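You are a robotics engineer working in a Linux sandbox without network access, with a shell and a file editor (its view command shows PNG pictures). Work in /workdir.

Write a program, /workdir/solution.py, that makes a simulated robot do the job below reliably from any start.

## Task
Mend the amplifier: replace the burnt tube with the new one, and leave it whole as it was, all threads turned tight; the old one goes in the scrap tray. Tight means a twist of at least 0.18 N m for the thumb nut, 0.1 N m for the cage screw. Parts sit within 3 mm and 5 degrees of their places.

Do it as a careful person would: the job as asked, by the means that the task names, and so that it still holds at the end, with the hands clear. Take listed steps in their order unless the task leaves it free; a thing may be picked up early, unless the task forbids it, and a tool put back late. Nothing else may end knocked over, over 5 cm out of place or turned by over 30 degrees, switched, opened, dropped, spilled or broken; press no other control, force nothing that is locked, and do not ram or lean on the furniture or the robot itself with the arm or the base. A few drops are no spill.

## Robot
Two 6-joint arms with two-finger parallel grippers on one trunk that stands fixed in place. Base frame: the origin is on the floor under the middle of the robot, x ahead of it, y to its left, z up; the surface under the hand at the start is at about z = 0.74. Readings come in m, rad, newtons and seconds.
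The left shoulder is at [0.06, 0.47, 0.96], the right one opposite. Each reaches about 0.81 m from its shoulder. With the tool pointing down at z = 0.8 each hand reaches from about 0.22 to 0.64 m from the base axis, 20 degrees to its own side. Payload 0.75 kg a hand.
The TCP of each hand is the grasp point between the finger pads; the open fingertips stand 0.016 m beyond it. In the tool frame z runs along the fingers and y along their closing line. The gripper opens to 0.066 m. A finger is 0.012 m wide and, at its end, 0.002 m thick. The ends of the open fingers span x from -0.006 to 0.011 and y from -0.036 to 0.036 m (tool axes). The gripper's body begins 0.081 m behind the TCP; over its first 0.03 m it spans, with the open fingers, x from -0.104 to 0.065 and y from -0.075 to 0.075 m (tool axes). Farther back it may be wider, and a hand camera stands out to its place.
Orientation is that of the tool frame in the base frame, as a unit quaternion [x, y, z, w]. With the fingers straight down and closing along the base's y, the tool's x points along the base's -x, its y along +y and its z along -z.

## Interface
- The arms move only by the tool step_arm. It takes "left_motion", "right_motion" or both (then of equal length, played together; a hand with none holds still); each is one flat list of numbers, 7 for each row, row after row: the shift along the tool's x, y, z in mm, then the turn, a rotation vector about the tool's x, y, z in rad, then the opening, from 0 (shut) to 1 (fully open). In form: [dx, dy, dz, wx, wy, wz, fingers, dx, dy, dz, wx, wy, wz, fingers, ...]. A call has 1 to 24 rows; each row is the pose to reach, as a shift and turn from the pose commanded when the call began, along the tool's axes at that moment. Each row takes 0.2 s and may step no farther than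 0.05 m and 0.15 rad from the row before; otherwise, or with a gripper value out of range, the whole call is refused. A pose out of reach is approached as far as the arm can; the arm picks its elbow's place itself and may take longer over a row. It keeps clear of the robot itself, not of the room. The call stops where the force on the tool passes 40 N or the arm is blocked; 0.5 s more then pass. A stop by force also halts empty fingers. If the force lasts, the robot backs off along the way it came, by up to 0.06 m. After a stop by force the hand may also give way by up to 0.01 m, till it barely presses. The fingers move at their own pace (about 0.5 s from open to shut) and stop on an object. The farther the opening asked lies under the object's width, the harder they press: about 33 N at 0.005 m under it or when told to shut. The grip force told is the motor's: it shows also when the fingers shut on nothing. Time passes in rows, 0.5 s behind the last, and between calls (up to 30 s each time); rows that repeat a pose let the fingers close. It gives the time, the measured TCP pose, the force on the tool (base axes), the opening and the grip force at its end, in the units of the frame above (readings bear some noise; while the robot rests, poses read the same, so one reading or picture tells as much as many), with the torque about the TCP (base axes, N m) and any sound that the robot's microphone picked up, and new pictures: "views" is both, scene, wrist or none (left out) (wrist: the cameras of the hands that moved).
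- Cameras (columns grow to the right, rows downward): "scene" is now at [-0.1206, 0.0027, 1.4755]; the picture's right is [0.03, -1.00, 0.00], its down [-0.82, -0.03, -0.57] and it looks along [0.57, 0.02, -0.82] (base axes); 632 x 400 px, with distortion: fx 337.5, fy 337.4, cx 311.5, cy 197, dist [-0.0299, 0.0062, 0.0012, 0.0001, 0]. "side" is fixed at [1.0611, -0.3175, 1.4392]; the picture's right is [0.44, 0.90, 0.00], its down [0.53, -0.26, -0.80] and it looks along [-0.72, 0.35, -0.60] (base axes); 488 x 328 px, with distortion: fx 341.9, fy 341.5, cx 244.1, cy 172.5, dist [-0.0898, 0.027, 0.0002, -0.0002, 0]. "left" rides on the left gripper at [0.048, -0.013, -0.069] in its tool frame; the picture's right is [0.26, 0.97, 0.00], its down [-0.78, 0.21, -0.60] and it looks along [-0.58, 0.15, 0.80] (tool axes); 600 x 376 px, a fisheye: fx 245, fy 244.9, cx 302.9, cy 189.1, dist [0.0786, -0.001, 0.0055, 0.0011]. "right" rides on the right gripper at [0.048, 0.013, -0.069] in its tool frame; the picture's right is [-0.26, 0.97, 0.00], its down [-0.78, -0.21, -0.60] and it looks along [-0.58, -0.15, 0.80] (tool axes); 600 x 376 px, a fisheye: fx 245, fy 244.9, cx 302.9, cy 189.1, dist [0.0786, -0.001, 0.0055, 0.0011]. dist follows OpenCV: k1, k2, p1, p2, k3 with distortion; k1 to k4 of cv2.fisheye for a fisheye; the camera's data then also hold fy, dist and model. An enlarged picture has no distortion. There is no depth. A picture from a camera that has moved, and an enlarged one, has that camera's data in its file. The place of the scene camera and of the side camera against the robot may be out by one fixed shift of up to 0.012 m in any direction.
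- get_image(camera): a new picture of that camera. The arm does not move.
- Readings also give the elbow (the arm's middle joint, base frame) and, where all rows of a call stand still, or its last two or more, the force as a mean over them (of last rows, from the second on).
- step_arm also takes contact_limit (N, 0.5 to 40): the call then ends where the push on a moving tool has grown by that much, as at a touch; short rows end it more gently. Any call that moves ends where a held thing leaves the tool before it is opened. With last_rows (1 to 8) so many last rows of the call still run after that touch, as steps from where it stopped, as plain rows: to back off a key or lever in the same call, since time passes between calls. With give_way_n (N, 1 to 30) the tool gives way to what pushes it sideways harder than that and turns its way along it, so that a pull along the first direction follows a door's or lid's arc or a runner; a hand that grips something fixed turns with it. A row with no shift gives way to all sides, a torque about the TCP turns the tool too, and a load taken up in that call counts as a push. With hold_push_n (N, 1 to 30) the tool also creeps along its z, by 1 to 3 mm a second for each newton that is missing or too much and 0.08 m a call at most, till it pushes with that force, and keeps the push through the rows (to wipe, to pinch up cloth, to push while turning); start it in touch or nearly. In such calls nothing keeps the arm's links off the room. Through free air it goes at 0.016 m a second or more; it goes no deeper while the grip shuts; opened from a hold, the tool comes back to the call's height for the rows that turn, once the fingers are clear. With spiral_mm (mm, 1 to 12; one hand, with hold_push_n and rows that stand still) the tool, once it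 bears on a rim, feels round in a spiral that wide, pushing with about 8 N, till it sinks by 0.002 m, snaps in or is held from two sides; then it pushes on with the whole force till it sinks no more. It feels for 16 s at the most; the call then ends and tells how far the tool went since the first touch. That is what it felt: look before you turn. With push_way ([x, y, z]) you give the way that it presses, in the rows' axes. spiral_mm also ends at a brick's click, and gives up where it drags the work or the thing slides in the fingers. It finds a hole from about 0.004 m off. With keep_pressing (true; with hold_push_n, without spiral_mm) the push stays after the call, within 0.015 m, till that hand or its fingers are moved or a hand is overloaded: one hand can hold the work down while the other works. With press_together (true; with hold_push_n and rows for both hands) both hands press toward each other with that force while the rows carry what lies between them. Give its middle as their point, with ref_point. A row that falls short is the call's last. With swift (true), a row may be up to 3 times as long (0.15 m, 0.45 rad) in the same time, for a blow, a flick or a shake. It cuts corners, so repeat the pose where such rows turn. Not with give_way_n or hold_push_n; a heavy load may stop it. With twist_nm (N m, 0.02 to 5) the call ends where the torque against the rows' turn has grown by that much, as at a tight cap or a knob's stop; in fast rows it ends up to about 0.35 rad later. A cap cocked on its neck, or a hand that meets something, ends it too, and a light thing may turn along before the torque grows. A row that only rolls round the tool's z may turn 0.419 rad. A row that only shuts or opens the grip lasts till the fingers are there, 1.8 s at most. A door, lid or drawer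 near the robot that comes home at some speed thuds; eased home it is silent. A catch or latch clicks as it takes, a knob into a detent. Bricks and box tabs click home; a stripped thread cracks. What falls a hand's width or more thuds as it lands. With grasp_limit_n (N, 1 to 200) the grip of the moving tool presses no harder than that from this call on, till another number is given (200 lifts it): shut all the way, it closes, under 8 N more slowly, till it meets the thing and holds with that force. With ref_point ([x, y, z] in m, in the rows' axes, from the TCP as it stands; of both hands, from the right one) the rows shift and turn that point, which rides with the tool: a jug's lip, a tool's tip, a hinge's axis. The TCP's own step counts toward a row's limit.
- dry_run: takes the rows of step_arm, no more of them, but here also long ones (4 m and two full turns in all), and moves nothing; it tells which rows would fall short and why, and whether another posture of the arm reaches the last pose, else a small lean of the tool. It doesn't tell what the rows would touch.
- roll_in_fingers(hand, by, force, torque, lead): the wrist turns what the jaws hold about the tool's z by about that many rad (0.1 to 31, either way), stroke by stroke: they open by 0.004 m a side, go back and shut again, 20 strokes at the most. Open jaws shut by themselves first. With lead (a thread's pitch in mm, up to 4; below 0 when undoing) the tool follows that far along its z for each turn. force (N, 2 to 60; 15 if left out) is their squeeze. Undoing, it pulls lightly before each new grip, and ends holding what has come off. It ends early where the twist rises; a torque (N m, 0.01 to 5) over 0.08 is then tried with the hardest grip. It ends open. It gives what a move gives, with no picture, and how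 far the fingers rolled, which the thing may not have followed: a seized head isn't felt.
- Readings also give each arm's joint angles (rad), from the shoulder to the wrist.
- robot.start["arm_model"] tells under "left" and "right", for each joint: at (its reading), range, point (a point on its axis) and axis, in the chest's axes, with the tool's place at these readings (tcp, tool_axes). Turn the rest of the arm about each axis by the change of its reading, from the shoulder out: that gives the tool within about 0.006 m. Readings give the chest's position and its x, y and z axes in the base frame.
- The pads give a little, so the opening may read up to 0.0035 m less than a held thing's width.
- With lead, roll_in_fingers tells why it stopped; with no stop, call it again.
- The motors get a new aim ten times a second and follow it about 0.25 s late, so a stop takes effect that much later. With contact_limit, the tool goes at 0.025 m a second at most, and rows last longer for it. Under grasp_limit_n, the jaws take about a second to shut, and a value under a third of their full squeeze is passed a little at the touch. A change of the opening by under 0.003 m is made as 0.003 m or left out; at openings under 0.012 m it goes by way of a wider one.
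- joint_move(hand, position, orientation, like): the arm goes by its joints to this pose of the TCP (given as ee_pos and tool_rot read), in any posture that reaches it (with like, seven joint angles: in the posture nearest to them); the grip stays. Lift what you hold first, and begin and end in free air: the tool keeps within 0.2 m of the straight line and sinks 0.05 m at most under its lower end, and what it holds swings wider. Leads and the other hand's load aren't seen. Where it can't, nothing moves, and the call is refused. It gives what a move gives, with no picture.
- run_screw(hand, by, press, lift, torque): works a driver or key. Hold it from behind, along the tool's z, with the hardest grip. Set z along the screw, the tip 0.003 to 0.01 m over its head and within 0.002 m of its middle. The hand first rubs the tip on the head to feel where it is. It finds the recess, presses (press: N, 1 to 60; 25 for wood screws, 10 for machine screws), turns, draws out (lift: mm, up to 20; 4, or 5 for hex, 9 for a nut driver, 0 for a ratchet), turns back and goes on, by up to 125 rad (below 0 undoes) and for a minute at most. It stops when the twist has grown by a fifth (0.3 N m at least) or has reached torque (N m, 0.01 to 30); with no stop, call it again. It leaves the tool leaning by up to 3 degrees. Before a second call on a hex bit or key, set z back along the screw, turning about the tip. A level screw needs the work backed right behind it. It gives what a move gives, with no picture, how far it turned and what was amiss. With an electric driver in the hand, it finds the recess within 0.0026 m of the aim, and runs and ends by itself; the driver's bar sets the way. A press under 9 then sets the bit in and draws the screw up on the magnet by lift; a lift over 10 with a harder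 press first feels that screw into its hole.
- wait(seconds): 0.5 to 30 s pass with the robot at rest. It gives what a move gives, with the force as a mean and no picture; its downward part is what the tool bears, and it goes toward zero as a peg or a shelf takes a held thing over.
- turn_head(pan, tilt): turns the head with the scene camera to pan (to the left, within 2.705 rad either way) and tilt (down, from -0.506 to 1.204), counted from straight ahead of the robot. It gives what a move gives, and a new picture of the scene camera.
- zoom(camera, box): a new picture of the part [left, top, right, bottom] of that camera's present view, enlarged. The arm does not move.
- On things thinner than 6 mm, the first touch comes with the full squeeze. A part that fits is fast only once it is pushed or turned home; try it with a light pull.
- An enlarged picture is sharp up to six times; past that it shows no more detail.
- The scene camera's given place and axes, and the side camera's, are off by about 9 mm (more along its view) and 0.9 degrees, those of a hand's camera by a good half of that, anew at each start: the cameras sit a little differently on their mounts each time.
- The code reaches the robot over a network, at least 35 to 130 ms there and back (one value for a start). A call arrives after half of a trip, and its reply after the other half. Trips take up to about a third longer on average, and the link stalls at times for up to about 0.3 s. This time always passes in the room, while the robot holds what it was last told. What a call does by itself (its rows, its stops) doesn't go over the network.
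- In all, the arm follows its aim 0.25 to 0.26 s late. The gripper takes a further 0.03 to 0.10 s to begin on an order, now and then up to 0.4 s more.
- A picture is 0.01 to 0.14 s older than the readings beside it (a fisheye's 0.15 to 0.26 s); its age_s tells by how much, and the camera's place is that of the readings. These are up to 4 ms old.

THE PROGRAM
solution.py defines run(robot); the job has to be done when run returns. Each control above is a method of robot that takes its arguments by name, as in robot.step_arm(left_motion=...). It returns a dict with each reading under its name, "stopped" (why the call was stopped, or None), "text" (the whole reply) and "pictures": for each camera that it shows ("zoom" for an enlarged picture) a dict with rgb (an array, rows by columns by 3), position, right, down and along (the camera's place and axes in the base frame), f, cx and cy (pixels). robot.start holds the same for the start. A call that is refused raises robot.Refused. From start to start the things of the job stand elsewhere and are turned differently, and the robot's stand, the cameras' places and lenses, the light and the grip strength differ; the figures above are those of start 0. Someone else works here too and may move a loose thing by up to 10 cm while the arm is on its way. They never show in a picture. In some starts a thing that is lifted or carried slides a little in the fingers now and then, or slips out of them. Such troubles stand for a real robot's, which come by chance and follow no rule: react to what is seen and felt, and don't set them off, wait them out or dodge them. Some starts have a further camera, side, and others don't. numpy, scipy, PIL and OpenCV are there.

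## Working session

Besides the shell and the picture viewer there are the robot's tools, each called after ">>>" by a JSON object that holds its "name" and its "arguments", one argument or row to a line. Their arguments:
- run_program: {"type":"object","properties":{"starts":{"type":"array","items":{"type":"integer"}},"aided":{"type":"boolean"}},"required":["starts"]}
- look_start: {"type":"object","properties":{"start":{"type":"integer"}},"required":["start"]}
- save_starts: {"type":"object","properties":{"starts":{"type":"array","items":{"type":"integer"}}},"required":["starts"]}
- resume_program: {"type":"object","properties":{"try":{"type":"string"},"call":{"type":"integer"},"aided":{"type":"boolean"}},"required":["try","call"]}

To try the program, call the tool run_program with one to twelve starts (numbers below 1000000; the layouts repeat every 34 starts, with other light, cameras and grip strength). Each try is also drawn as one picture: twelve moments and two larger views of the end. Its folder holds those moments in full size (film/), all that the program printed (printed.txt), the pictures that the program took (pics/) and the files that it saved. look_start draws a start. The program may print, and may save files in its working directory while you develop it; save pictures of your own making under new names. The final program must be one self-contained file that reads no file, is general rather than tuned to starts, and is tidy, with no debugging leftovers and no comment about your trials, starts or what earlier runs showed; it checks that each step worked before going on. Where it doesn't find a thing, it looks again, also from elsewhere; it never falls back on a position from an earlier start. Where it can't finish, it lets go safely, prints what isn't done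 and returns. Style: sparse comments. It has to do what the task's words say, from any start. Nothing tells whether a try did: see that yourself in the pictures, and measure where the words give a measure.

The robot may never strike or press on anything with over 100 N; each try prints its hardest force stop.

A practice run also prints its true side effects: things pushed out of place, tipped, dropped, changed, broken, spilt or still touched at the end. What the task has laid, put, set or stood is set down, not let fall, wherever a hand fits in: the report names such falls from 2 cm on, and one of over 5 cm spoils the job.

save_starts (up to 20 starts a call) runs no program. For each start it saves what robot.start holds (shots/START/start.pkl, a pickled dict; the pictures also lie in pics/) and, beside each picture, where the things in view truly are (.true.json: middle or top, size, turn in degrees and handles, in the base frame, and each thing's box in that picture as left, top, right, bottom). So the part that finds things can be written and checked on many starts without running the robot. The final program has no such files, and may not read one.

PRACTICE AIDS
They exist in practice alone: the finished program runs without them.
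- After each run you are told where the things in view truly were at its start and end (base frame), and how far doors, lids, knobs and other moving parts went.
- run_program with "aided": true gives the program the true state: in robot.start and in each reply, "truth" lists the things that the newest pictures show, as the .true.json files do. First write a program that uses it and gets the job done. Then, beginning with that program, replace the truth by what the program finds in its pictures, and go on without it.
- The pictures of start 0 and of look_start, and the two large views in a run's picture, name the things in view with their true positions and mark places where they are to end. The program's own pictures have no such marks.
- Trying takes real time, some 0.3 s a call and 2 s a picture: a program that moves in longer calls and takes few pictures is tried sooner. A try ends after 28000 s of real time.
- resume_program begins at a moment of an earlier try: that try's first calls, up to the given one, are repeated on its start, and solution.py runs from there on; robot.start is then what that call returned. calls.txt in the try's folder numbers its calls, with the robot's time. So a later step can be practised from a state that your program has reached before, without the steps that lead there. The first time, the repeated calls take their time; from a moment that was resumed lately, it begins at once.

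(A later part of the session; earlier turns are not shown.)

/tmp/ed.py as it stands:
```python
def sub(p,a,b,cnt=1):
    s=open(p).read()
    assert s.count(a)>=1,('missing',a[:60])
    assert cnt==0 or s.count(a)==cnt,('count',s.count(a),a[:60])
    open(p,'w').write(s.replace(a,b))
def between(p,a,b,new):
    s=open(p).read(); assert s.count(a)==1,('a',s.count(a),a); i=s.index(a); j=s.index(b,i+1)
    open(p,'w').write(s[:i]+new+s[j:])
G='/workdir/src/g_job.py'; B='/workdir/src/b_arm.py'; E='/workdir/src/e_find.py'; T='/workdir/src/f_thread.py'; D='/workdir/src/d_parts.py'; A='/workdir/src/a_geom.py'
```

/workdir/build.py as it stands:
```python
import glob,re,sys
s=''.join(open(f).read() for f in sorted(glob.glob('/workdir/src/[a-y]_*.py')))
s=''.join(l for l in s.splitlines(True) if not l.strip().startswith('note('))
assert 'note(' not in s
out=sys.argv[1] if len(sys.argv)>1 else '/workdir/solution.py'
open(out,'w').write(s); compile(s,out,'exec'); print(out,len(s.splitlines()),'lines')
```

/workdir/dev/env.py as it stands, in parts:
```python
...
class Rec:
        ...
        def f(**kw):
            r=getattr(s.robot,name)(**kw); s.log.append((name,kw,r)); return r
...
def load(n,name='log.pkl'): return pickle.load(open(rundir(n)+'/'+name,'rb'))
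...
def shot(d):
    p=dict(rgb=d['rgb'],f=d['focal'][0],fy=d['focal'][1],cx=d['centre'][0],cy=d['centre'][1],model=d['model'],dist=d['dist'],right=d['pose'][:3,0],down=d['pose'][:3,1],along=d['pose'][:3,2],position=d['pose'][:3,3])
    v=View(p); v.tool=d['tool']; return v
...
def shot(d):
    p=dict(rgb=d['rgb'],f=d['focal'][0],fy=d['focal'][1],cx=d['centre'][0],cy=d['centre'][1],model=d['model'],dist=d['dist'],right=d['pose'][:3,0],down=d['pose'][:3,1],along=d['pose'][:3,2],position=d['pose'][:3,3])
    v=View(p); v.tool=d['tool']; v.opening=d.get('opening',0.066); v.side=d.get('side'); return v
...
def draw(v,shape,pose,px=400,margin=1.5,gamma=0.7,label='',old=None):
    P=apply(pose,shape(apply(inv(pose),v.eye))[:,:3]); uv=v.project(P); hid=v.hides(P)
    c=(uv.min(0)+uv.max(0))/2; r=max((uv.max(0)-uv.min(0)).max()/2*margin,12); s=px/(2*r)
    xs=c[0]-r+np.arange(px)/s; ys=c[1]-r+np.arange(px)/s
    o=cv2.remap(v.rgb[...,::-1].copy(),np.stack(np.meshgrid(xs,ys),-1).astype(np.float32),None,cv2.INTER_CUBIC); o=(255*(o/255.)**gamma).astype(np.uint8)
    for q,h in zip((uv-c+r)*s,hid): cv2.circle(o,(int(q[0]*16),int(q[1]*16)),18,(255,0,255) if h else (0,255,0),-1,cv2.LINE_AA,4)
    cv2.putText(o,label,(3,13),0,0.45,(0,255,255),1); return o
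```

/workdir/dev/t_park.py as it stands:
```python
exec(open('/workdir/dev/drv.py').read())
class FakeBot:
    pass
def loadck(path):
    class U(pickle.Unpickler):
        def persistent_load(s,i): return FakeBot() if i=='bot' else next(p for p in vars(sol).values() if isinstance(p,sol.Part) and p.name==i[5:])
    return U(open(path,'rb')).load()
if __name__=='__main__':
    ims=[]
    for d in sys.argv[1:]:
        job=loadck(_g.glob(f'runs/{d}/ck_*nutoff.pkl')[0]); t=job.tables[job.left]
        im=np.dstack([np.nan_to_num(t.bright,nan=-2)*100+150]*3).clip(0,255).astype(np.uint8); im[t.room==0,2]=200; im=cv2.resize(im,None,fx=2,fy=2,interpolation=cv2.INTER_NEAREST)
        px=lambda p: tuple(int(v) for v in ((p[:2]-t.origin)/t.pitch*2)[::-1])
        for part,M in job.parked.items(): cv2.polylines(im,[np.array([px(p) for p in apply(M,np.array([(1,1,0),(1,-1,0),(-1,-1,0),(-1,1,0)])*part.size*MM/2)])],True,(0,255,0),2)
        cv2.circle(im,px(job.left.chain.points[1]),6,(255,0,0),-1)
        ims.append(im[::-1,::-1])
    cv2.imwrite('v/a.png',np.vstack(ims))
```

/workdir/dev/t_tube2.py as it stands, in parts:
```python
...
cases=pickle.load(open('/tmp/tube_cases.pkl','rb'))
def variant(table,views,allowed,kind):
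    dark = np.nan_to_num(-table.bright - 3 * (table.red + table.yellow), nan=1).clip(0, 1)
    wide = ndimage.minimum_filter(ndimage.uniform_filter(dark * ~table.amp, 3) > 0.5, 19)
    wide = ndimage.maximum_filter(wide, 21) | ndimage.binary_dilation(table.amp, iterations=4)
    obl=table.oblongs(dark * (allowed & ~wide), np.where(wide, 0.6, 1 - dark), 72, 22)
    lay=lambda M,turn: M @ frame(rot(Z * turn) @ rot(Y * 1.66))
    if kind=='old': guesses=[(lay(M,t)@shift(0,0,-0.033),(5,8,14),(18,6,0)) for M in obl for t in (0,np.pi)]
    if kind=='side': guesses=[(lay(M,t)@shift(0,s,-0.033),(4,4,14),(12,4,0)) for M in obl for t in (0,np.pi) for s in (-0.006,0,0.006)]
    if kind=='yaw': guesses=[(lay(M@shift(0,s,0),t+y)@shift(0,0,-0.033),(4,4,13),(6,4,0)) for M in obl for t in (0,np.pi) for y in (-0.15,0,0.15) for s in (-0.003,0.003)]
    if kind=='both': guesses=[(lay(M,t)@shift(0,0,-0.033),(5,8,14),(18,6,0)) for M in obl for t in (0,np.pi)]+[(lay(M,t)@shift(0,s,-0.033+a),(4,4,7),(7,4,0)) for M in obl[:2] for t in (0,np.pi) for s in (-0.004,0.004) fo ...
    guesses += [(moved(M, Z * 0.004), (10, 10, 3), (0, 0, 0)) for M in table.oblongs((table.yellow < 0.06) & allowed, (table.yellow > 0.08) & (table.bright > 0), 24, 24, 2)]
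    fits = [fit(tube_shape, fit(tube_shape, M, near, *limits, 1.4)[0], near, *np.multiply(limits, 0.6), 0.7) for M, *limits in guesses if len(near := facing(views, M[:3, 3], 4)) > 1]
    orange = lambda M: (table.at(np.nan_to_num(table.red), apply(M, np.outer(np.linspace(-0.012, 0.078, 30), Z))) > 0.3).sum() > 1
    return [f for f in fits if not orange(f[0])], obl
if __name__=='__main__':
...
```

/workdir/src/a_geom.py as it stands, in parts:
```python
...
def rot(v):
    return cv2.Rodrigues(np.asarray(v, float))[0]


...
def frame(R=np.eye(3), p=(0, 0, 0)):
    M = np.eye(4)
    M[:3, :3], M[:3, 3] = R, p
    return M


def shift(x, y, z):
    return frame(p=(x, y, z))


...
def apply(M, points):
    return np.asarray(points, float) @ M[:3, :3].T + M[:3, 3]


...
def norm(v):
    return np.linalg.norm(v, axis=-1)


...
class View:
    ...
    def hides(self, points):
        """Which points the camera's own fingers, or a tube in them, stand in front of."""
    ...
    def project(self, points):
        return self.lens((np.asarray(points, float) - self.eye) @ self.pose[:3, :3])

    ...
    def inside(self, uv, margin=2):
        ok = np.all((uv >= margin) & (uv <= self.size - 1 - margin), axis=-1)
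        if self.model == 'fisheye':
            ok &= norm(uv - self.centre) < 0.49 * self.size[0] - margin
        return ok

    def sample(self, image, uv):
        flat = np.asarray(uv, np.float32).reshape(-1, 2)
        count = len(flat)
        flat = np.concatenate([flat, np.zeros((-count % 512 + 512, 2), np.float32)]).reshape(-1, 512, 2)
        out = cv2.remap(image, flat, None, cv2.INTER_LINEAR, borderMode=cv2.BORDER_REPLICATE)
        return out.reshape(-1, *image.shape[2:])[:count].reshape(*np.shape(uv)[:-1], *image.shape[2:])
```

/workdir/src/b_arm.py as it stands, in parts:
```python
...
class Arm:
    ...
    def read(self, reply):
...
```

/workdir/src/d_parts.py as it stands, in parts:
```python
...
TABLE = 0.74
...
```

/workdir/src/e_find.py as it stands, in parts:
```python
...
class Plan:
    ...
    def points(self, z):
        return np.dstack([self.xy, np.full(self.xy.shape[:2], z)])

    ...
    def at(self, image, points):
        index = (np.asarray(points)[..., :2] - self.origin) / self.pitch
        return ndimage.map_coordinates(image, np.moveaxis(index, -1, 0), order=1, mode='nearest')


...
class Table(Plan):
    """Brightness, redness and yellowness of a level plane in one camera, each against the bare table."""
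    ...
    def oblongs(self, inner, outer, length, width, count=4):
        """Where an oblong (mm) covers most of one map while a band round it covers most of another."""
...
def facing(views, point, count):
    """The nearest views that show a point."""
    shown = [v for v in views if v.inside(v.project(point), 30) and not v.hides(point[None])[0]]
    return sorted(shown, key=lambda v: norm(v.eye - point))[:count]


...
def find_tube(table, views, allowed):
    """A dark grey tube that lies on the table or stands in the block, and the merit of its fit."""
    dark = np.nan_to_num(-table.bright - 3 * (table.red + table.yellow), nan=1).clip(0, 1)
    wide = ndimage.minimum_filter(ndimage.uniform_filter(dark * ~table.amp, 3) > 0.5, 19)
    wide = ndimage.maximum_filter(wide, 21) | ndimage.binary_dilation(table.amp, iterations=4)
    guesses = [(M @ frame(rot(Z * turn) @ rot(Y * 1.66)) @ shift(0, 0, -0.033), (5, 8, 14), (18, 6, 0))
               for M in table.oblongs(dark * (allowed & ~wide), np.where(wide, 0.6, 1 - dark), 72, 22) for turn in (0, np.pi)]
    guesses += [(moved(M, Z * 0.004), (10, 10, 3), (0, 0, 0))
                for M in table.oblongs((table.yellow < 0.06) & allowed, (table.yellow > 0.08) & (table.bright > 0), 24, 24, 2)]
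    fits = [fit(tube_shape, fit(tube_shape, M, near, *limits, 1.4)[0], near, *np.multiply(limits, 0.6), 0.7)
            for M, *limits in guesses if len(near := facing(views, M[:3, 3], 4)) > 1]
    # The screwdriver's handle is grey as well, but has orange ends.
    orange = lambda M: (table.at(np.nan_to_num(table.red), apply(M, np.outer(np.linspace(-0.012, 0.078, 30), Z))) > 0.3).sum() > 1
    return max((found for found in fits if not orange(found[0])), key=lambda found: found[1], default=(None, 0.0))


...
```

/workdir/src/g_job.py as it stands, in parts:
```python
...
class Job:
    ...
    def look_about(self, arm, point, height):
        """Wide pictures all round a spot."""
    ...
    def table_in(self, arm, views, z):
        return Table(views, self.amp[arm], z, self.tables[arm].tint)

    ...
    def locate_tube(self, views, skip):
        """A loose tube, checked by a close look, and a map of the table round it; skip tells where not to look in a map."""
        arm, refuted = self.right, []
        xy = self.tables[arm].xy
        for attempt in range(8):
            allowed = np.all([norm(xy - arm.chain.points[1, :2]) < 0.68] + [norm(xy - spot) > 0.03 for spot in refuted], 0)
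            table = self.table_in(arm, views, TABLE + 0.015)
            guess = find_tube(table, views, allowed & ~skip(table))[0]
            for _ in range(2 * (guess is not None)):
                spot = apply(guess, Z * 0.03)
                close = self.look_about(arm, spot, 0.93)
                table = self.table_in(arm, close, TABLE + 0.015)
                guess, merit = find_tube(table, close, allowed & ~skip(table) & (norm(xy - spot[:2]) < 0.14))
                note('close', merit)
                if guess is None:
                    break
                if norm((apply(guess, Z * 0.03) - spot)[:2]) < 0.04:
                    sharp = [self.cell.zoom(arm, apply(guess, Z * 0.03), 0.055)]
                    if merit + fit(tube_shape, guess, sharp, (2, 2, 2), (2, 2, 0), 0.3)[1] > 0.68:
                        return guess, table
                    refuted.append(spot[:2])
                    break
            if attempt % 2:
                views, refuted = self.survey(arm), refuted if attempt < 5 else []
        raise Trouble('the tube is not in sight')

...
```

```bash
cd /workdir; cat > /tmp/t3.py <<'E'
exec(open('/workdir/dev/t_tube2.py').read().split("if __name__")[0])
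ims=[]
for c in cases:
    if c['run'] not in('081_start416','080_start364','089_start518290','081_start405','081_start418'): continue
    views=[shot(v) for v in c['views']]; t=Table(views,c['amp'],TABLE+0.015,c['tint']); mid=apply(c['pose'],Z*0.03)
    allowed=(norm(t.xy-mid[:2])<0.14)&~t.tray
    fits,obl=variant(t,views,allowed,'side')
    err=lambda M: max(norm((apply(M,Z*z)-apply(c['pose'],Z*z))[:2]) for z in (0,0.06))*1000
    M,m=max([f for f in fits if err(f[0])>=4.5],key=lambda f:f[1])
    if m>0.36:
        v=facing(views,M[:3,3],1)[0]
        ims.append(np.vstack([draw(v,tube_shape,M,190,label=c['run'][-6:]+' %.2f'%m),draw(v,tube_shape,c['pose'],190,label='ref')]))
cv2.imwrite('v/a.png',np.hstack(ims))
E
rm -f v/a.png; python /tmp/t3.py
```

```text
(no output)
```

View /workdir/v/a.png

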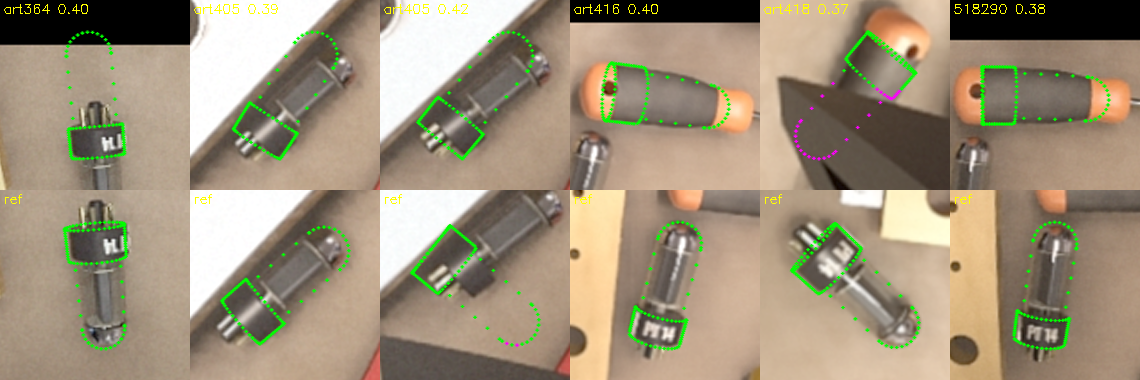

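```bash
cd /workdir; cat > /tmp/t4.py <<'E'
exec(open('/workdir/dev/t_tube2.py').read().split("if __name__")[0].replace("if not orange(f[0])",""))
out=[]
for c in cases[int(sys.argv[1])::2]:
    views=[shot(v) for v in c['views']]; t=Table(views,c['amp'],TABLE+0.015,c['tint']); mid=apply(c['pose'],Z*0.03)
    allowed=(norm(t.xy-mid[:2])<0.14)&~t.tray
    fits,obl=variant(t,views,allowed,'side')
    err=lambda M: max(norm((apply(M,Z*z)-apply(c['pose'],Z*z))[:2]) for z in (0,0.06))*1000
    for M,m in fits:
        P=apply(M,np.outer(np.linspace(-0.012,0.078,30),Z))
        cols=[]
        for v in facing(views,M[:3,3],4):
            col=np.log(v.sample(v.rgb,v.project(P))+14.0); col[v.hides(P)|~v.inside(v.project(P))]=np.nan; cols.append(col)
        out.append(dict(run=c['run'],key=tuple(c['pose'][:3,3]),err=err(M),m=m,up=M[2,2]>0.7,red=t.at(t.red,P),yellow=t.at(t.yellow,P),bright=t.at(t.bright,P),cols=np.array(cols),tint=c['tint']))
pickle.dump(out,open(f'/tmp/f{sys.argv[1]}.pkl','wb'))
E
export OMP_NUM_THREADS=1 OPENBLAS_NUM_THREADS=1; (python /tmp/t4.py 0 & python /tmp/t4.py 1; wait); cat > /tmp/t5.py <<'E'
import pickle,numpy as np,itertools,warnings; warnings.simplefilter('ignore')
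np.set_printoptions(precision=2,suppress=True,linewidth=200)
R=pickle.load(open('/tmp/f0.pkl','rb'))+pickle.load(open('/tmp/f1.pkl','rb'))
for r in R:
    r['dark']=np.nan_to_num(-r['bright']-3*(r['red']+r['yellow']),nan=1).clip(0,1)[4:27].mean()
    r['o']=(np.nan_to_num(r['red'])>0.3).sum(); r['o2']=(np.nan_to_num(r['red'])>0.15).sum(); r['nan']=np.isnan(r['red']).sum()
    r['o3']=(np.nanmedian(r['cols'][...,0]-r['cols'][...,1],0)-r['tint'][0]>0.15).sum()
G=[list(g) for k,g in itertools.groupby(R,key=lambda r:(r['run'],r['key']))]
good=[max([r for r in g if r['err']<4.5],key=lambda r:r['m'],default=None) for g in G]
print('true dark',np.sort([r['dark'] for r in good if r and not r['up']])[:12],'o2',np.sort([r['o2'] for r in good if r])[-8:],'o3',np.sort([r['o3'] for r in good if r])[-8:], 'up',[round(r['dark'],2) for r in good if r and r['up']])
for g,t in zip(G,good):
    seen=set()
    for r in sorted(g,key=lambda r:-r['m']):
        if t and r['err']>=4.5 and r['m']>t['m']-0.07 and round(r['err']/5) not in seen:
            seen.add(round(r['err']/5)); print(r['run'],'true %.2f d%.2f | err %.0f m %.2f d%.2f o %d o2 %d o3 %d nan %d'%(t['m'],t['dark'],r['err'],r['m'],r['dark'],r['o'],r['o2'],r['o3'],r['nan']))
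E
python /tmp/t5.py
```

```text
Traceback (most recent call last):
  File "/tmp/t5.py", line 7, in <module>
    r['o3']=(np.nanmedian(r['cols'][...,0]-r['cols'][...,1],0)-r['tint'][0]>0.15).sum()
                          ~~~~~~~~~^^^^^^^
IndexError: index 0 is out of bounds for axis 0 with size 0
```

```bash
cd /workdir; sed -i "s/^for r in R:/R=[r for r in R if len(r['cols'])]\nfor r in R:/" /tmp/t5.py; python /tmp/t5.py
```

```text
true dark [0.74 0.76 0.83 0.83 0.84 0.84 0.85 0.85 0.85 0.85 0.85 0.86] o2 [1 1 1 1 1 1 1 1] o3 [1 1 1 1 2 2 2 2] up [np.float32(0.0), np.float32(0.46), np.float32(0.18), np.float32(0.01), np.float32(0.04), np.float32(0.39)]
065_start218 true 0.47 d0.95 | err 105 m 0.49 d0.67 o 6 o2 11 o3 9 nan 0
080_start360 true 0.56 d0.93 | err 121 m 0.49 d0.56 o 3 o2 7 o3 7 nan 0
081_start405 true 0.43 d0.74 | err 101 m 0.36 d0.54 o 0 o2 0 o3 0 nan 0
081_start405 true 0.43 d0.74 | err 66 m 0.36 d0.97 o 0 o2 0 o3 0 nan 0
081_start405 true 0.38 d0.97 | err 60 m 0.33 d0.96 o 0 o2 0 o3 0 nan 0
081_start405 true 0.38 d0.97 | err 99 m 0.31 d0.66 o 0 o2 0 o3 0 nan 0
081_start405 true 0.38 d0.97 | err 70 m 0.31 d1.00 o 0 o2 0 o3 0 nan 0
081_start416 true 0.39 d0.89 | err 120 m 0.40 d0.68 o 3 o2 8 o3 8 nan 0
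081_start416 true 0.39 d0.89 | err 99 m 0.40 d0.70 o 1 o2 3 o3 2 nan 0
081_start416 true 0.39 d0.89 | err 133 m 0.33 d0.69 o 0 o2 8 o3 6 nan 0
088_start490 true 0.49 d0.94 | err 107 m 0.46 d0.66 o 5 o2 11 o3 8 nan 0
089_start518226 true 0.42 d0.86 | err 87 m 0.37 d0.61 o 6 o2 7 o3 6 nan 0
089_start518277 true 0.46 d0.95 | err 97 m 0.41 d0.70 o 3 o2 10 o3 8 nan 0
089_start518277 true 0.46 d0.95 | err 121 m 0.40 d0.71 o 4 o2 8 o3 9 nan 0
089_start518277 true 0.46 d0.95 | err 98 m 0.40 d0.71 o 3 o2 11 o3 10 nan 0
089_start518290 true 0.42 d0.91 | err 121 m 0.38 d0.77 o 6 o2 9 o3 10 nan 0
089_start518290 true 0.42 d0.91 | err 97 m 0.38 d0.75 o 1 o2 9 o3 9 nan 0
081_start405 true 0.41 d0.92 | err 134 m 0.43 d0.47 o 4 o2 11 o3 8 nan 0
081_start405 true 0.41 d0.92 | err 131 m 0.42 d0.43 o 5 o2 9 o3 6 nan 0
081_start405 true 0.41 d0.76 | err 16 m 0.39 d0.85 o 0 o2 0 o3 0 nan 0
081_start405 true 0.41 d0.76 | err 102 m 0.36 d0.58 o 0 o2 0 o3 0 nan 0
081_start405 true 0.41 d0.76 | err 69 m 0.36 d0.94 o 0 o2 0 o3 0 nan 0
081_start414 true 0.40 d0.96 | err 88 m 0.34 d0.39 o 0 o2 0 o3 0 nan 0
089_start518287 true 0.42 d0.84 | err 123 m 0.39 d0.68 o 6 o2 11 o3 9 nan 0
089_start524 true 0.50 d0.95 | err 106 m 0.48 d0.67 o 7 o2 12 o3 9 nan 0
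```

```bash
cd /workdir; cat > /tmp/e2.py <<'E'
exec(open('/tmp/ed.py').read())
sub(E,"""    guesses = [(M @ frame(rot(Z * turn) @ rot(Y * 1.66)) @ shift(0, 0, -0.033), (5, 8, 14), (18, 6, 0))
               for M in table.oblongs(dark * (allowed & ~wide), np.where(wide, 0.6, 1 - dark), 72, 22) for turn in (0, np.pi)]
""","""    guesses = [(M @ frame(rot(Z * turn) @ rot(Y * 1.66)) @ shift(0, side, -0.033), (4, 4, 14), (12, 4, 0))
               for M in table.oblongs(dark * (allowed & ~wide), np.where(wide, 0.6, 1 - dark), 72, 22)
               for turn in (0, np.pi) for side in (-0.006, 0, 0.006)]
""")
sub(E,"""    # The screwdriver's handle is grey as well, but has orange ends.
    orange = lambda M: (table.at(np.nan_to_num(table.red), apply(M, np.outer(np.linspace(-0.012, 0.078, 30), Z))) > 0.3).sum() > 1
    return max((found for found in fits if not orange(found[0])), key=lambda found: found[1], default=(None, 0.0))
""","""    along = lambda image, M: table.at(np.nan_to_num(image), apply(M, np.outer(np.linspace(-0.012, 0.078, 30), Z)))
    # The screwdriver's handle is grey as well, but has orange ends.
    fits = [(M, merit) for M, merit in fits if (along(table.red, M) > 0.15).sum() < 4]
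    pale = lambda M: (M[2, 2] < 0.7) * (1 - along(dark, M)[4:27].mean())
    return max(fits, key=lambda found: found[1] - 0.2 * pale(found[0]), default=(None, 0.0))
""")
E
python /tmp/e2.py; cat > dev/t_tube3.py <<'E'
exec(open('/workdir/dev/t_park.py').read().split("if __name__")[0])
cases=pickle.load(open('/tmp/tube_cases.pkl','rb')); part=int(sys.argv[1])
def show(name,M,m,ref):
    e=99 if M is None else max(norm((apply(M,Z*z)-apply(ref,Z*z))[:2]) for z in (0,0.06))*1000
    mid=99 if M is None else norm((apply(M,Z*.03)-apply(ref,Z*.03))[:2])*1000
    return f'{name} err {e:.0f} mid {mid:.0f} m {m:.2f}',e,mid
bad=0
for c in cases[part::2]:
    views=[shot(v) for v in c['views']]; t=Table(views,c['amp'],TABLE+0.015,c['tint']); mid=apply(c['pose'],Z*0.03)
    s,e,_=show(c['run'],*find_tube(t,views,(norm(t.xy-mid[:2])<0.14)&~t.tray),c['pose'])
    if e>4.5: print('close',s,flush=True)
first={}
for c in cases: first.setdefault(c['run'],c)
for run,c in list(first.items())[part::2]:
    ck=_g.glob(f'runs/{run}/ck_*scrap.pkl')
    if not ck: continue
    job=loadck(ck[0]); arm=job.right; views=job.views[arm]; t=job.table_in(arm,views,TABLE+0.015); t0=time.time()
    s,e,mid=show(run,*find_tube(t,views,(norm(t.xy-arm.chain.points[1,:2])<0.68)&~t.tray),c['pose'])
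    print('survey',s,'XX'*int(mid>30),f'{time.time()-t0:.0f}s',flush=True)
E
export OMP_NUM_THREADS=1 OPENBLAS_NUM_THREADS=1; (timeout 560 python dev/t_tube3.py 0 > /tmp/o0 2>&1 & timeout 560 python dev/t_tube3.py 1 > /tmp/o1 2>&1; wait); sort /tmp/o0 /tmp/o1
```

```text
                            ~~~^^^^^^^^^^^^^^^^^^^^^^^^^^^^^^^^^^^
                            ~~~^^^^^^^^^^^^^^^^^^^^^^^^^^^^^^^^^^^
                         ~~~~~~~~~^^^^^^^^^^^^^^^^^^^^^^^^^^^^^^^^^^^^^^^^^^^
                         ~~~~~~~~~^^^^^^^^^^^^^^^^^^^^^^^^^^^^^^^^^^^^^^^^^^^
    fits = [fit(tube_shape, fit(tube_shape, M, near, *limits, 1.4)[0], near, *np.multiply(limits, 0.6), 0.7)
    fits = [fit(tube_shape, fit(tube_shape, M, near, *limits, 1.4)[0], near, *np.multiply(limits, 0.6), 0.7)
    s,e,_=show(c['run'],*find_tube(t,views,(norm(t.xy-mid[:2])<0.14)&~t.tray),c['pose'])
    s,e,_=show(c['run'],*find_tube(t,views,(norm(t.xy-mid[:2])<0.14)&~t.tray),c['pose'])
  File "/workdir/dev/t_tube3.py", line 10, in <module>
  File "/workdir/dev/t_tube3.py", line 10, in <module>
  File "/workdir/src/e_find.py", line 200, in find_tube
  File "/workdir/src/e_find.py", line 200, in find_tube
  File "<string>", line 22, in note
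  File "<string>", line 22, in note
  File "<string>", line 28, in fit_logged
  File "<string>", line 28, in fit_logged
NameError: name 'LOG' is not defined
NameError: name 'LOG' is not defined
Traceback (most recent call last):
Traceback (most recent call last):
```

```bash
cd /workdir; sed -n 1,32p dev/drv.py | cut -c1-200; sed -i "1a sol.LOG=LOG=open('/dev/null','w')" dev/t_tube3.py; export OMP_NUM_THREADS=1 OPENBLAS_NUM_THREADS=1; (timeout 560 python dev/t_tube3.py 0 > /tmp/o0 2>&1 & timeout 560 python dev/t_tube3.py 1 > /tmp/o1 2>&1; wait); sort /tmp/o0 /tmp/o1
```

```text
# development driver: logs, overlays, checkpoints
exec(open('/workdir/dev/env.py').read())
import traceback, inspect, io
class Bot:
    def __init__(s,robot): s.robot=robot; s.start=robot.start; s.Refused=robot.Refused; s.n=0; s.clock=robot.start['clock']; s.last=robot.start; s.job=None; s.truth={}
    def __getattr__(s,name):
        def f(**kw):
            r=getattr(s.robot,name)(**kw); s.n+=1; s.clock=r.get('clock',s.clock); s.last=r
            for t in r.get('truth') or []: s.truth.setdefault(t['name'],[]); s.truth[t['name']]=[x for x in s.truth[t['name']] if x[0]==s.n]+[(s.n,t)]
            who=[f.function for f in inspect.stack(0)[2:8] if '/src/' in f.filename and f.function not in ('play','drive','call')][:3]
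            if name=='step_arm':
                for a in s.job.cell.arms:
                    if a.side+'_motion' in kw:
                        a.read(r); LOG.write(f"{s.n} {s.clock:.1f} {a.side[0]} {'<'.join(who)} n={len(kw[a.side+'_motion'])//7} tip={(apply(a.pose,TIPS)*1000).round(1)} tilt={np.degrees(a.pose[:2,2]).
            else: LOG.write(f"{s.n} {s.clock:.1f} {name} {'<'.join(who)} {extra(r)[:200] if name not in ('zoom','get_image') else ''}\n")
            LOG.flush()
            return r
        return f
def note(*a):
    if a[0]=='TROUBLE':
        tb=traceback.extract_tb(a[1].__traceback__); a=(*a,type(a[1]).__name__,[f'{f.name}:{f.lineno}' for f in tb[1:]]); print('   at call',BOT.n,a[2:])
    LOG.write('# '+' '.join(str(x) for x in a)+'\n')
_fit=sol.fit; FITS=[]
def fit_logged(shape,pose,views,shifts,turns=(0,0,0),grain=0.2,**k):
    M,q=_fit(shape,pose,views,shifts,turns,grain,**k); g=gap(pose,M); name=getattr(shape,'__name__','shape'); i=len(FITS)
    if name=='<lambda>' or (name=='head_shape' and shifts[0]<5): return M,q
    quiet=name in ('cage_frame_shape','cage_face_shape')
    if not quiet: note(f'fit{i} {name} v={len(views)} at {(M[:3,3]*1000).round(1)} moved {(g[:3]*1000).round(1)} {np.degrees(g[3:]).round(1)} merit {q:.2f}')
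    for j,v in enumerate(views[:3]):
        try: cv2.imwrite(f'f/{i:03d}_{j}.jpg',draw(v,shape,M,300,label=f'{i} {name[:-6]} {q:.2f}'))
        except Exception as e: note('draw',e)
    for v in views:
close 081_start405 err 60 mid 30 m 0.42
survey 065_start103 err 4 mid 3 m 0.41  3s
survey 065_start181 err 3 mid 3 m 0.60  3s
survey 065_start200 err 1 mid 0 m 0.45  3s
survey 065_start218 err 3 mid 3 m 0.46  3s
survey 065_start219 err 2 mid 2 m 0.71  3s
survey 065_start263 err 3 mid 2 m 0.62  3s
survey 065_start287 err 1 mid 1 m 0.72  3s
survey 065_start299 err 1 mid 1 m 0.52  3s
survey 080_start344 err 3 mid 2 m 0.43  3s
survey 080_start351 err 2 mid 2 m 0.53  3s
survey 080_start352 err 2 mid 2 m 0.49  3s
survey 080_start355 err 2 mid 2 m 0.74  3s
survey 080_start358 err 2 mid 1 m 0.45  3s
survey 080_start360 err 3 mid 3 m 0.54  3s
survey 080_start364 err 2 mid 2 m 0.54  3s
survey 080_start367 err 1 mid 1 m 0.47  3s
survey 080_start405 err 4 mid 4 m 0.42  4s
survey 081_start351 err 2 mid 2 m 0.54  3s
survey 081_start358 err 1 mid 1 m 0.45  3s
survey 081_start367 err 2 mid 2 m 0.46  3s
survey 081_start373 err 2 mid 2 m 0.43  3s
survey 081_start405 err 3 mid 3 m 0.43  3s
survey 081_start414 err 1 mid 1 m 0.38  3s
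survey 081_start416 err 477 mid 437 m 0.34 XX 3s
survey 081_start418 err 2 mid 2 m 0.46  3s
survey 081_start421 err 3 mid 2 m 0.40  3s
survey 081_start424 err 3 mid 2 m 0.46  3s
survey 081_start425 err 2 mid 2 m 0.51  3s
survey 081_start427 err 1 mid 1 m 0.46  3s
survey 088_start442 err 3 mid 3 m 0.46  3s
survey 088_start443 err 3 mid 3 m 0.37  3s
survey 088_start450 err 2 mid 2 m 0.42  3s
survey 088_start451 err 3 mid 2 m 0.53  3s
survey 088_start452 err 2 mid 2 m 0.46  3s
survey 088_start453 err 3 mid 3 m 0.55  3s
survey 088_start457 err 1 mid 1 m 0.71  3s
survey 088_start460 err 1 mid 1 m 0.51  3s
survey 088_start467 err 3 mid 3 m 0.63  3s
survey 088_start473 err 4 mid 3 m 0.42  3s
survey 088_start490 err 2 mid 2 m 0.46  3s
survey 089_start511 err 4 mid 3 m 0.43  3s
survey 089_start514 err 5 mid 2 m 0.39  3s
survey 089_start518 err 479 mid 441 m 0.36 XX 4s
survey 089_start519 err 2 mid 2 m 0.51  3s
survey 089_start521 err 3 mid 3 m 0.55  4s
survey 089_start524 err 3 mid 0 m 0.47  4s
survey 089_start525 err 2 mid 1 m 0.67  3s
survey 089_start531 err 2 mid 1 m 0.43  4s
survey 089_start537 err 1 mid 1 m 0.51  3s
survey 089_start541 err 4 mid 2 m 0.42  3s
survey 089_start555 err 2 mid 2 m 0.55  3s
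survey 089_start558 err 4 mid 2 m 0.46  3s
```

```bash
cd /workdir; cat > /tmp/e3.py <<'E'
exec(open('/tmp/ed.py').read())
sub(G,"""                spot = apply(guess, Z * 0.03)
                close = self.look_about(arm, spot, 0.93)
""","""                spot = apply(guess, Z * 0.03)
                refuted.append(spot[:2])
                close = self.look_about(arm, spot, 0.93)
""")
sub(G,"""                        return guess, table
                    refuted.append(spot[:2])
                    break
""","""                        return guess, table
                    break
""")
E
python /tmp/e3.py; sed -n '/def locate_tube/,/def tube_grips/p' src/g_job.py; sed -n '/def elbow_room/,/def front_view/p' src/g_job.py; sed -n '/def lift_nut/,/def tube_tops/p' src/g_job.py
```

```text
    def locate_tube(self, views, skip):
        """A loose tube, checked by a close look, and a map of the table round it; skip tells where not to look in a map."""
        arm, refuted = self.right, []
        xy = self.tables[arm].xy
        for attempt in range(8):
            allowed = np.all([norm(xy - arm.chain.points[1, :2]) < 0.68] + [norm(xy - spot) > 0.03 for spot in refuted], 0)
            table = self.table_in(arm, views, TABLE + 0.015)
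            guess = find_tube(table, views, allowed & ~skip(table))[0]
            for _ in range(2 * (guess is not None)):
                spot = apply(guess, Z * 0.03)
                refuted.append(spot[:2])
                close = self.look_about(arm, spot, 0.93)
                table = self.table_in(arm, close, TABLE + 0.015)
                guess, merit = find_tube(table, close, allowed & ~skip(table) & (norm(xy - spot[:2]) < 0.14))
                note('close', merit)
                if guess is None:
                    break
                if norm((apply(guess, Z * 0.03) - spot)[:2]) < 0.04:
                    sharp = [self.cell.zoom(arm, apply(guess, Z * 0.03), 0.055)]
                    if merit + fit(tube_shape, guess, sharp, (2, 2, 2), (2, 2, 0), 0.3)[1] > 0.68:
                        return guess, table
                    break
            if attempt % 2:
                views, refuted = self.survey(arm), refuted if attempt < 5 else []
        raise Trouble('the tube is not in sight')

    def tube_grips(self, tube, table):
    def elbow_room(self):
        """Tall boxes round the small parked parts, which the cage has to leave to the hand."""
        return [box(pose, (part.size[0] + 74, part.size[1] + 74, 280), (0, 0, 0)) for part, pose in self.parked.items() if part is not CAGE]

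    def cage_way(self, end):
        """Poses that take the held cage up and across to over a pose, level all the way, and turn it far from the amplifier."""
        arm, start, amp = self.left, self.left.pose, self.amp[self.left]
        line = np.linspace(start[:3, 3], end[:3, 3], 8) * [1, 1, 0] + Z * STRAP
        leaving = norm((end - amp)[:2, 3]) > norm((start - amp)[:2, 3])
        shares = [(0, 0)] * int(leaving) + [(0.6 * leaving + 0.4 * t, t) for t in np.linspace(0, 1, 6)] + [(1, 1)] * int(not leaving)
        for height in (0.235, 0.21, 0.185, 0.16) if clearance(line, self.leaflet) < 0.15 else (0.16,):
            start, end = (moved(M, Z * (STRAP + height - (M @ arm.held)[2, 3])) for M in (start, end))
            way = [arm.raised(nudged(start, gap(start, end) * np.repeat(share, 3)), 0) for share in shares]
            if all(arm.reaches(M, 0.02) for M in way):
                break
        return way

    def park(self, part):
        arm, boxes = self.left, self.obstacles(self.left)
        if part is CAGE:
            boxes += self.elbow_room()
        elif part is NUT and BAR not in self.homes:
            boxes += BAR.boxes(self.parking(BAR, [self.bar_grip()], boxes))
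        spot = self.parking(part, [inv(arm.held), self.grips[part]], boxes)
        pose, foot = spot @ inv(arm.held), apply(arm.held, -Z * part.origin)
        if part is CAGE:
            arm.go(*self.cage_way(pose), step=0.02)
        arm.travel(moved(pose, Z * 0.035), max(arm.height() - 0.004, HIGH - 0.03), step=0.02)
        arm.hover(moved(pose, Z * 0.018), point=foot, within=2 * MM)
        if arm.lower(pose, 0.004, foot) > 0.016:
            raise Trouble(f'the {part.name} does not reach the table')
        now = arm.pose @ arm.held
        self.parked[part] = flat_pose(*now[:2, 3], spot[2, 3], heading(now[:, 0]))
        arm.push(0, foot)
        arm.let_go(part.grip + 0.016)

    def on_table(self, part):
        """Whether a part lies on the table; one that has slipped out may be back at its place instead."""
        fallen = self.cell.fallen
        if fallen is not None:
            self.parked[part] = flat_pose(*fallen[:2, 3], TABLE + part.origin, heading(fallen[:, 0]))
            try:
                self.find_part(part)
                self.cell.fallen = None
            except Trouble:
                del self.parked[part]
        return part in self.parked

    def lift(self, part):
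        {CAGE: self.lift_cage, NUT: self.lift_nut, BAR: self.lift_bar}[part]()

    def take_off(self, part):
        self.part = part
        if self.left.held is None:
            if self.on_table(part):
                return
            self.lift(part)
        self.park(part)

    def obtain(self, part):
        if self.part is CAGE and part is not CAGE:
            self.take_off(CAGE)
        self.part = part
        if self.left.held is None:
            (self.fetch if self.on_table(part) else self.lift)(part)

    def look_about(self, arm, point, height):
        """Wide pictures all round a spot."""
        arm.set_grip(OPEN)
        if clearance(np.r_[point[:2], STRAP][None], amp_boxes(self.amp[arm])) < 0.1:
            height = max(height, 0.945)
        views = []
        for roll in arm.three_rolls():
            if views:
                arm.roll(roll, hold=1)
            else:
                arm.travel(arm.over(np.r_[point[:2], height], roll), HIGH, hold=2)
            views.append(self.cell.look(arm))
        return views

    def table_in(self, arm, views, z):
        return Table(views, self.amp[arm], z, self.tables[arm].tint)

    def spot_part(self, part, views):
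        """Where a parked part lies in some views, or None."""
        last = self.parked[part]
        if part is CAGE:
            guesses = [find_cage(views, TABLE + part.origin, (0.1, 0.72), (-0.1, 0.8))[0]]
        else:
            table = self.table_in(self.left, views, TABLE + part.size[2] * MM)
            odd = (np.abs(table.bright) > 0.4) | (np.hypot(table.red, table.yellow) > 0.17)
            guesses = table.oblongs(odd & (self.tables[self.left].room > 0), ~odd & np.isfinite(table.red), *np.multiply(part.size[:2], 0.9))
        guesses = [last] + [moved(M, Z * (last - M)[2, 3]) for M in guesses if M is not None]
        fits = [fit(part.shape, M, views, (9, 9, 0), (0, 0, 6 * (part is not NUT)), 0.7)
                for M in guesses if clearance(M[None, :3, 3], amp_boxes(self.amp[self.left])) > 0.01]
        pose, merit = max(fits, key=lambda found: found[1] - 0.3 * norm((found[0] - last)[:3, 3]), default=(last, 0.0))
        turn = heading(last[:, 0]) - heading(pose[:, 0])
        return pose @ frame(rot(Z * (turn if part is NUT else turn - wrap(turn, np.pi)))) if merit > part.merit else None

    def find_part(self, part):
        arm = self.left
        for _ in range(3):
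            last = self.parked[part]
            pose = self.spot_part(part, self.look_about(arm, last[:3, 3], 0.98 if part is CAGE else 0.93))
            if pose is None:
                pose = self.spot_part(part, self.survey(arm))
            if pose is not None:
                self.parked[part] = pose
                if norm((pose - last)[:2, 3]) < 0.03:
                    return pose
        raise Trouble(f'the {part.name} is not in sight')

    def grip_on(self, part, lying, usual):
        """A pose of the left hand on a part on the table, or None: the grip that took it off, or else any that has room."""
        hand, boxes, ways = hand_points(part.grip + SPARE[usual]), self.obstacles(self.left, part), []
        turns = np.arange(-8, 8) * np.pi / 8 if part is NUT else (0,) if usual else (0, np.pi)
        alongs = (0, -0.03, 0.03) if part is BAR else (0,)
        changes = [(0, 0, 0)] if usual else list(product((0, -0.3, 0.3, -0.6, 0.6, -0.8, 0.8), (0, -1, 1), alongs))
        for turn, (lean, aside, along) in product(turns, changes):
            grip = self.grips[part] @ about(TIPS / 2, Y * lean) @ shift(0, 0.01 * aside, 0) @ about(TIPS, X * 0.1 * aside)
            pose = lying @ frame(rot(Z * turn), X * along) @ grip
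            pose = moved(pose, Z * max(0, TABLE + 0.0015 - apply(pose, hand)[:, 2].min()))
            room = min(clearance(apply(moved(pose, Z * up), hand), boxes) for up in (0, 0.05))
            if room > 0.004 and pose[2, 2] < -0.6:
                ways.append((0.002 * abs(turn) + 0.004 * (abs(lean) + abs(aside)) + 0.1 * abs(along) - min(room, 0.02), pose))
        return self.first_possible(self.left, ways)

    def move_cage(self):
        """Set the parked cage down farther from the small parts."""
        self.parking(CAGE, [self.grips[CAGE]], self.obstacles(self.left, CAGE) + self.elbow_room())
        wanted, self.part = self.part, CAGE
        self.fetch(CAGE)
        self.park(CAGE)
        self.part = wanted

    def fetch(self, part):
        """Take a parked part up again; if that needs another grip than the usual one, it is first moved."""
        for _ in range(4):
            found = self.find_part(part)
            for usual in (True, False):
                pose = self.grip_on(part, found, usual)
                if pose is not None:
                    lying = spun(found, pose[:3, 1]) if part is NUT else found
                    self.grasp(self.left, pose, lying, part.grip, 0.026 if part is CAGE else 0.018, SPARE[usual])
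                    if usual and part is not CAGE and not self.sits_well(part):
                        self.left.let_go(part.grip + 0.016)
                        break
                    del self.parked[part]
                    if usual:
                        return
                    self.park(part)
                    break
            else:
                if part is not CAGE and clearance(found[None, :3, 3], CAGE.boxes(self.parked[CAGE])) < 0.085:
                    self.move_cage()
        raise Trouble(f'the {part.name} cannot be taken up')

    def in_hand(self, part, guess, *ranges):
        """How the left camera sees the part that its hand holds; a wider range has to fit clearly better."""
        arm = self.left
        view = self.cell.zoom(arm, (arm.pose @ guess)[:3, 3], 0.032 if part is NUT else 0.06)
        fits = [fit(part.shape, arm.pose @ guess, [view], *limits, 0.3) for limits in ranges]
        pose, merit = fits[int(np.argmax([merit - 0.04 * k for k, (_, merit) in enumerate(fits)]))]
        return inv(arm.pose) @ pose, merit

    def sits_well(self, part):
        """Whether the camera finds the nut or the bar about where it was first held; if so, its place in the fingers is corrected."""
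        arm, (_, held, first, clear) = self.left, self.homes[part]
        arm.held[1, 3] = held[1, 3]
        seen, merit = self.in_hand(part, arm.held @ inv(held) @ first, ((4, 1, 1), (0, 0, 0)), ((6, 1, 10), (0, 10, 0)))
        if merit > 0.62 * clear:
            arm.held = held @ inv(first) @ seen
        return merit > 0.62 * clear

    def pull_off_stud(self, part, pose):
        """Lift a gripped part straight off the stud, noting how it sat; tells whether it came."""
        arm = self.left
        arm.held, start = inv(arm.pose) @ pose, arm.pose
        if self.cell.fallen is None:
            self.grips[part] = shift(*-inv(arm.held)[:2, 3], 0) @ inv(arm.held)
            self.homes[part] = pose, arm.held, *self.in_hand(part, arm.held, ((2, 2, 1), (0, 0, 2 * (part is BAR))))
        arm.go(moved(start, Z * 0.016), step=0.004, hold=1)
        if (arm.pose - start)[2, 3] < 0.006 or not arm.holds(part.grip):
            return False
        arm.go(arm.raised(start, 0.045), step=0.008)
        return True

    def put_over_stud(self, part, entry):
        """Fetch a part and bring it down over the stud, which it meets at a height."""
        arm, home = self.left, self.homes[part][0]
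        self.obtain(part)
        arm.travel(arm.raised(home @ inv(arm.held), 0.045), HIGH - 0.02, step=0.02, hold=1)
        for _ in range(4):
            if not self.sits_well(part):
                self.park(part)
                raise Trouble(f'the {part.name} has shifted in the fingers')
            height = self.insert(arm, home @ inv(arm.held), arm.held[:3, 3], entry)
            if height < 0.003 and self.sits_well(part) and norm((arm.pose @ arm.held - home)[:2, 3]) < 0.007:
                return
            arm.go(arm.raised(arm.pose, 0.03), step=0.008, hold=1)
        raise Trouble(f'the {part.name} does not go over the stud')

    def insert(self, arm, pose, point, entry, depth=0.0):
        """Lower a held part past an entry, feeling round if it rests there; tells how high it has stayed."""
        arm.hover(moved(pose, Z * (entry + 0.006)), point=point, within=1.0 * MM, upright=0.25)
        first = max(entry - 0.008, depth)
        if arm.lower(moved(pose, Z * first), 0.002, point) + first < entry - 0.004:
            return arm.lower(moved(pose, Z * depth), 0.004, point) + depth
        arm.feel_in()
        return arm.height(point) - apply(pose, point)[2]

    # ------------------------------------------------------------ the cage

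    def front_view(self, cage):
    def lift_nut(self):
        arm, amp = self.left, self.amp[self.left]
        arm.set_grip(0.045)
        rise = self.threads[NUT].rise if NUT in self.threads else 0.0
        nut = self.look_round(arm, nut_shape, amp @ STUD @ shift(0, 0, rise), 16, 0.016)
        if nut is None:
            raise Trouble('the thumb nut is not in sight')
        self.deck = moved(amp, (self.tight.setdefault(NUT, nut) - amp @ STUD)[:3, 3] * [1, 1, 0])
        thread = self.threads[NUT] = Thread(arm, (self.deck @ STUD)[:3, 3], NUT.grip, 0.016, rise)
        arm.set_grip(thread.opening)
        arm.hover(thread.pose(arm.q[5], 0.02 + rise), within=1.5 * MM)
        thread.undo(TURNS + 0.3 - rise / PITCH)
        for _ in range(4):
            thread.take(0.0, 0.003)
            if self.pull_off_stud(NUT, flat_pose(*thread.seat + Z * thread.rise, heading(-arm.pose[:, 0]))):
                return
            thread.undo(1)
        raise Trouble('the thumb nut does not come off')

    def nut_on(self):
        self.put_over_stud(NUT, 0.008)
        self.left.set_grip(self.threads[NUT].opening)

    def do_nut(self):
        arm, thread = self.left, self.threads[NUT]
        arm.set_grip(thread.opening)
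        if arm.height() > thread.seat[2] + 0.02:
            arm.travel(thread.pose(0, 0.03), HIGH)
        thread.do_up(0.2)
        self.check_rise(thread, nut_shape, self.tight[NUT], 0.0)

    def bar_grip(self):
        grips = [shift(0, 0, -0.010) @ frame(rot(-Y * lean) @ DOWN) @ shift(-2 * MM, 0, -TIP) for lean in np.arange(0, 0.6, 0.02)]
        return next((g for g in grips if self.left.bend(moved(self.deck @ STUD @ g, Z * 0.045)) > 0.5), grips[-1])

    def lift_bar(self):
        arm, bar = self.left, self.deck @ STUD
        self.grasp(arm, bar @ self.bar_grip(), bar, BAR.grip, 0.014, 0.012)
        if not self.pull_off_stud(BAR, bar):
            arm.let_go(BAR.grip + 0.012)
            raise Trouble('the retainer bar does not come off')

    def bar_on(self):
        self.put_over_stud(BAR, 0.017)
        self.left.let_go(BAR.grip + 0.012)

    # ------------------------------------------------------------ the tubes

    def tube_tops(self):
```

```bash
cd /workdir; cp -r src old/src_090; python build.py && python /tmp/lint.py; cp solution.py old/solution_090.py; cp dev/sol_dev.py solution.py; cat solution.py
```

```text
/workdir/solution.py 2296 lines
unused top set()
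undefined set()
self attrs undefined {'sum'}
long lines 2 161
exec(open('/workdir/dev/drv.py').read())
def run(robot): full(robot)
```

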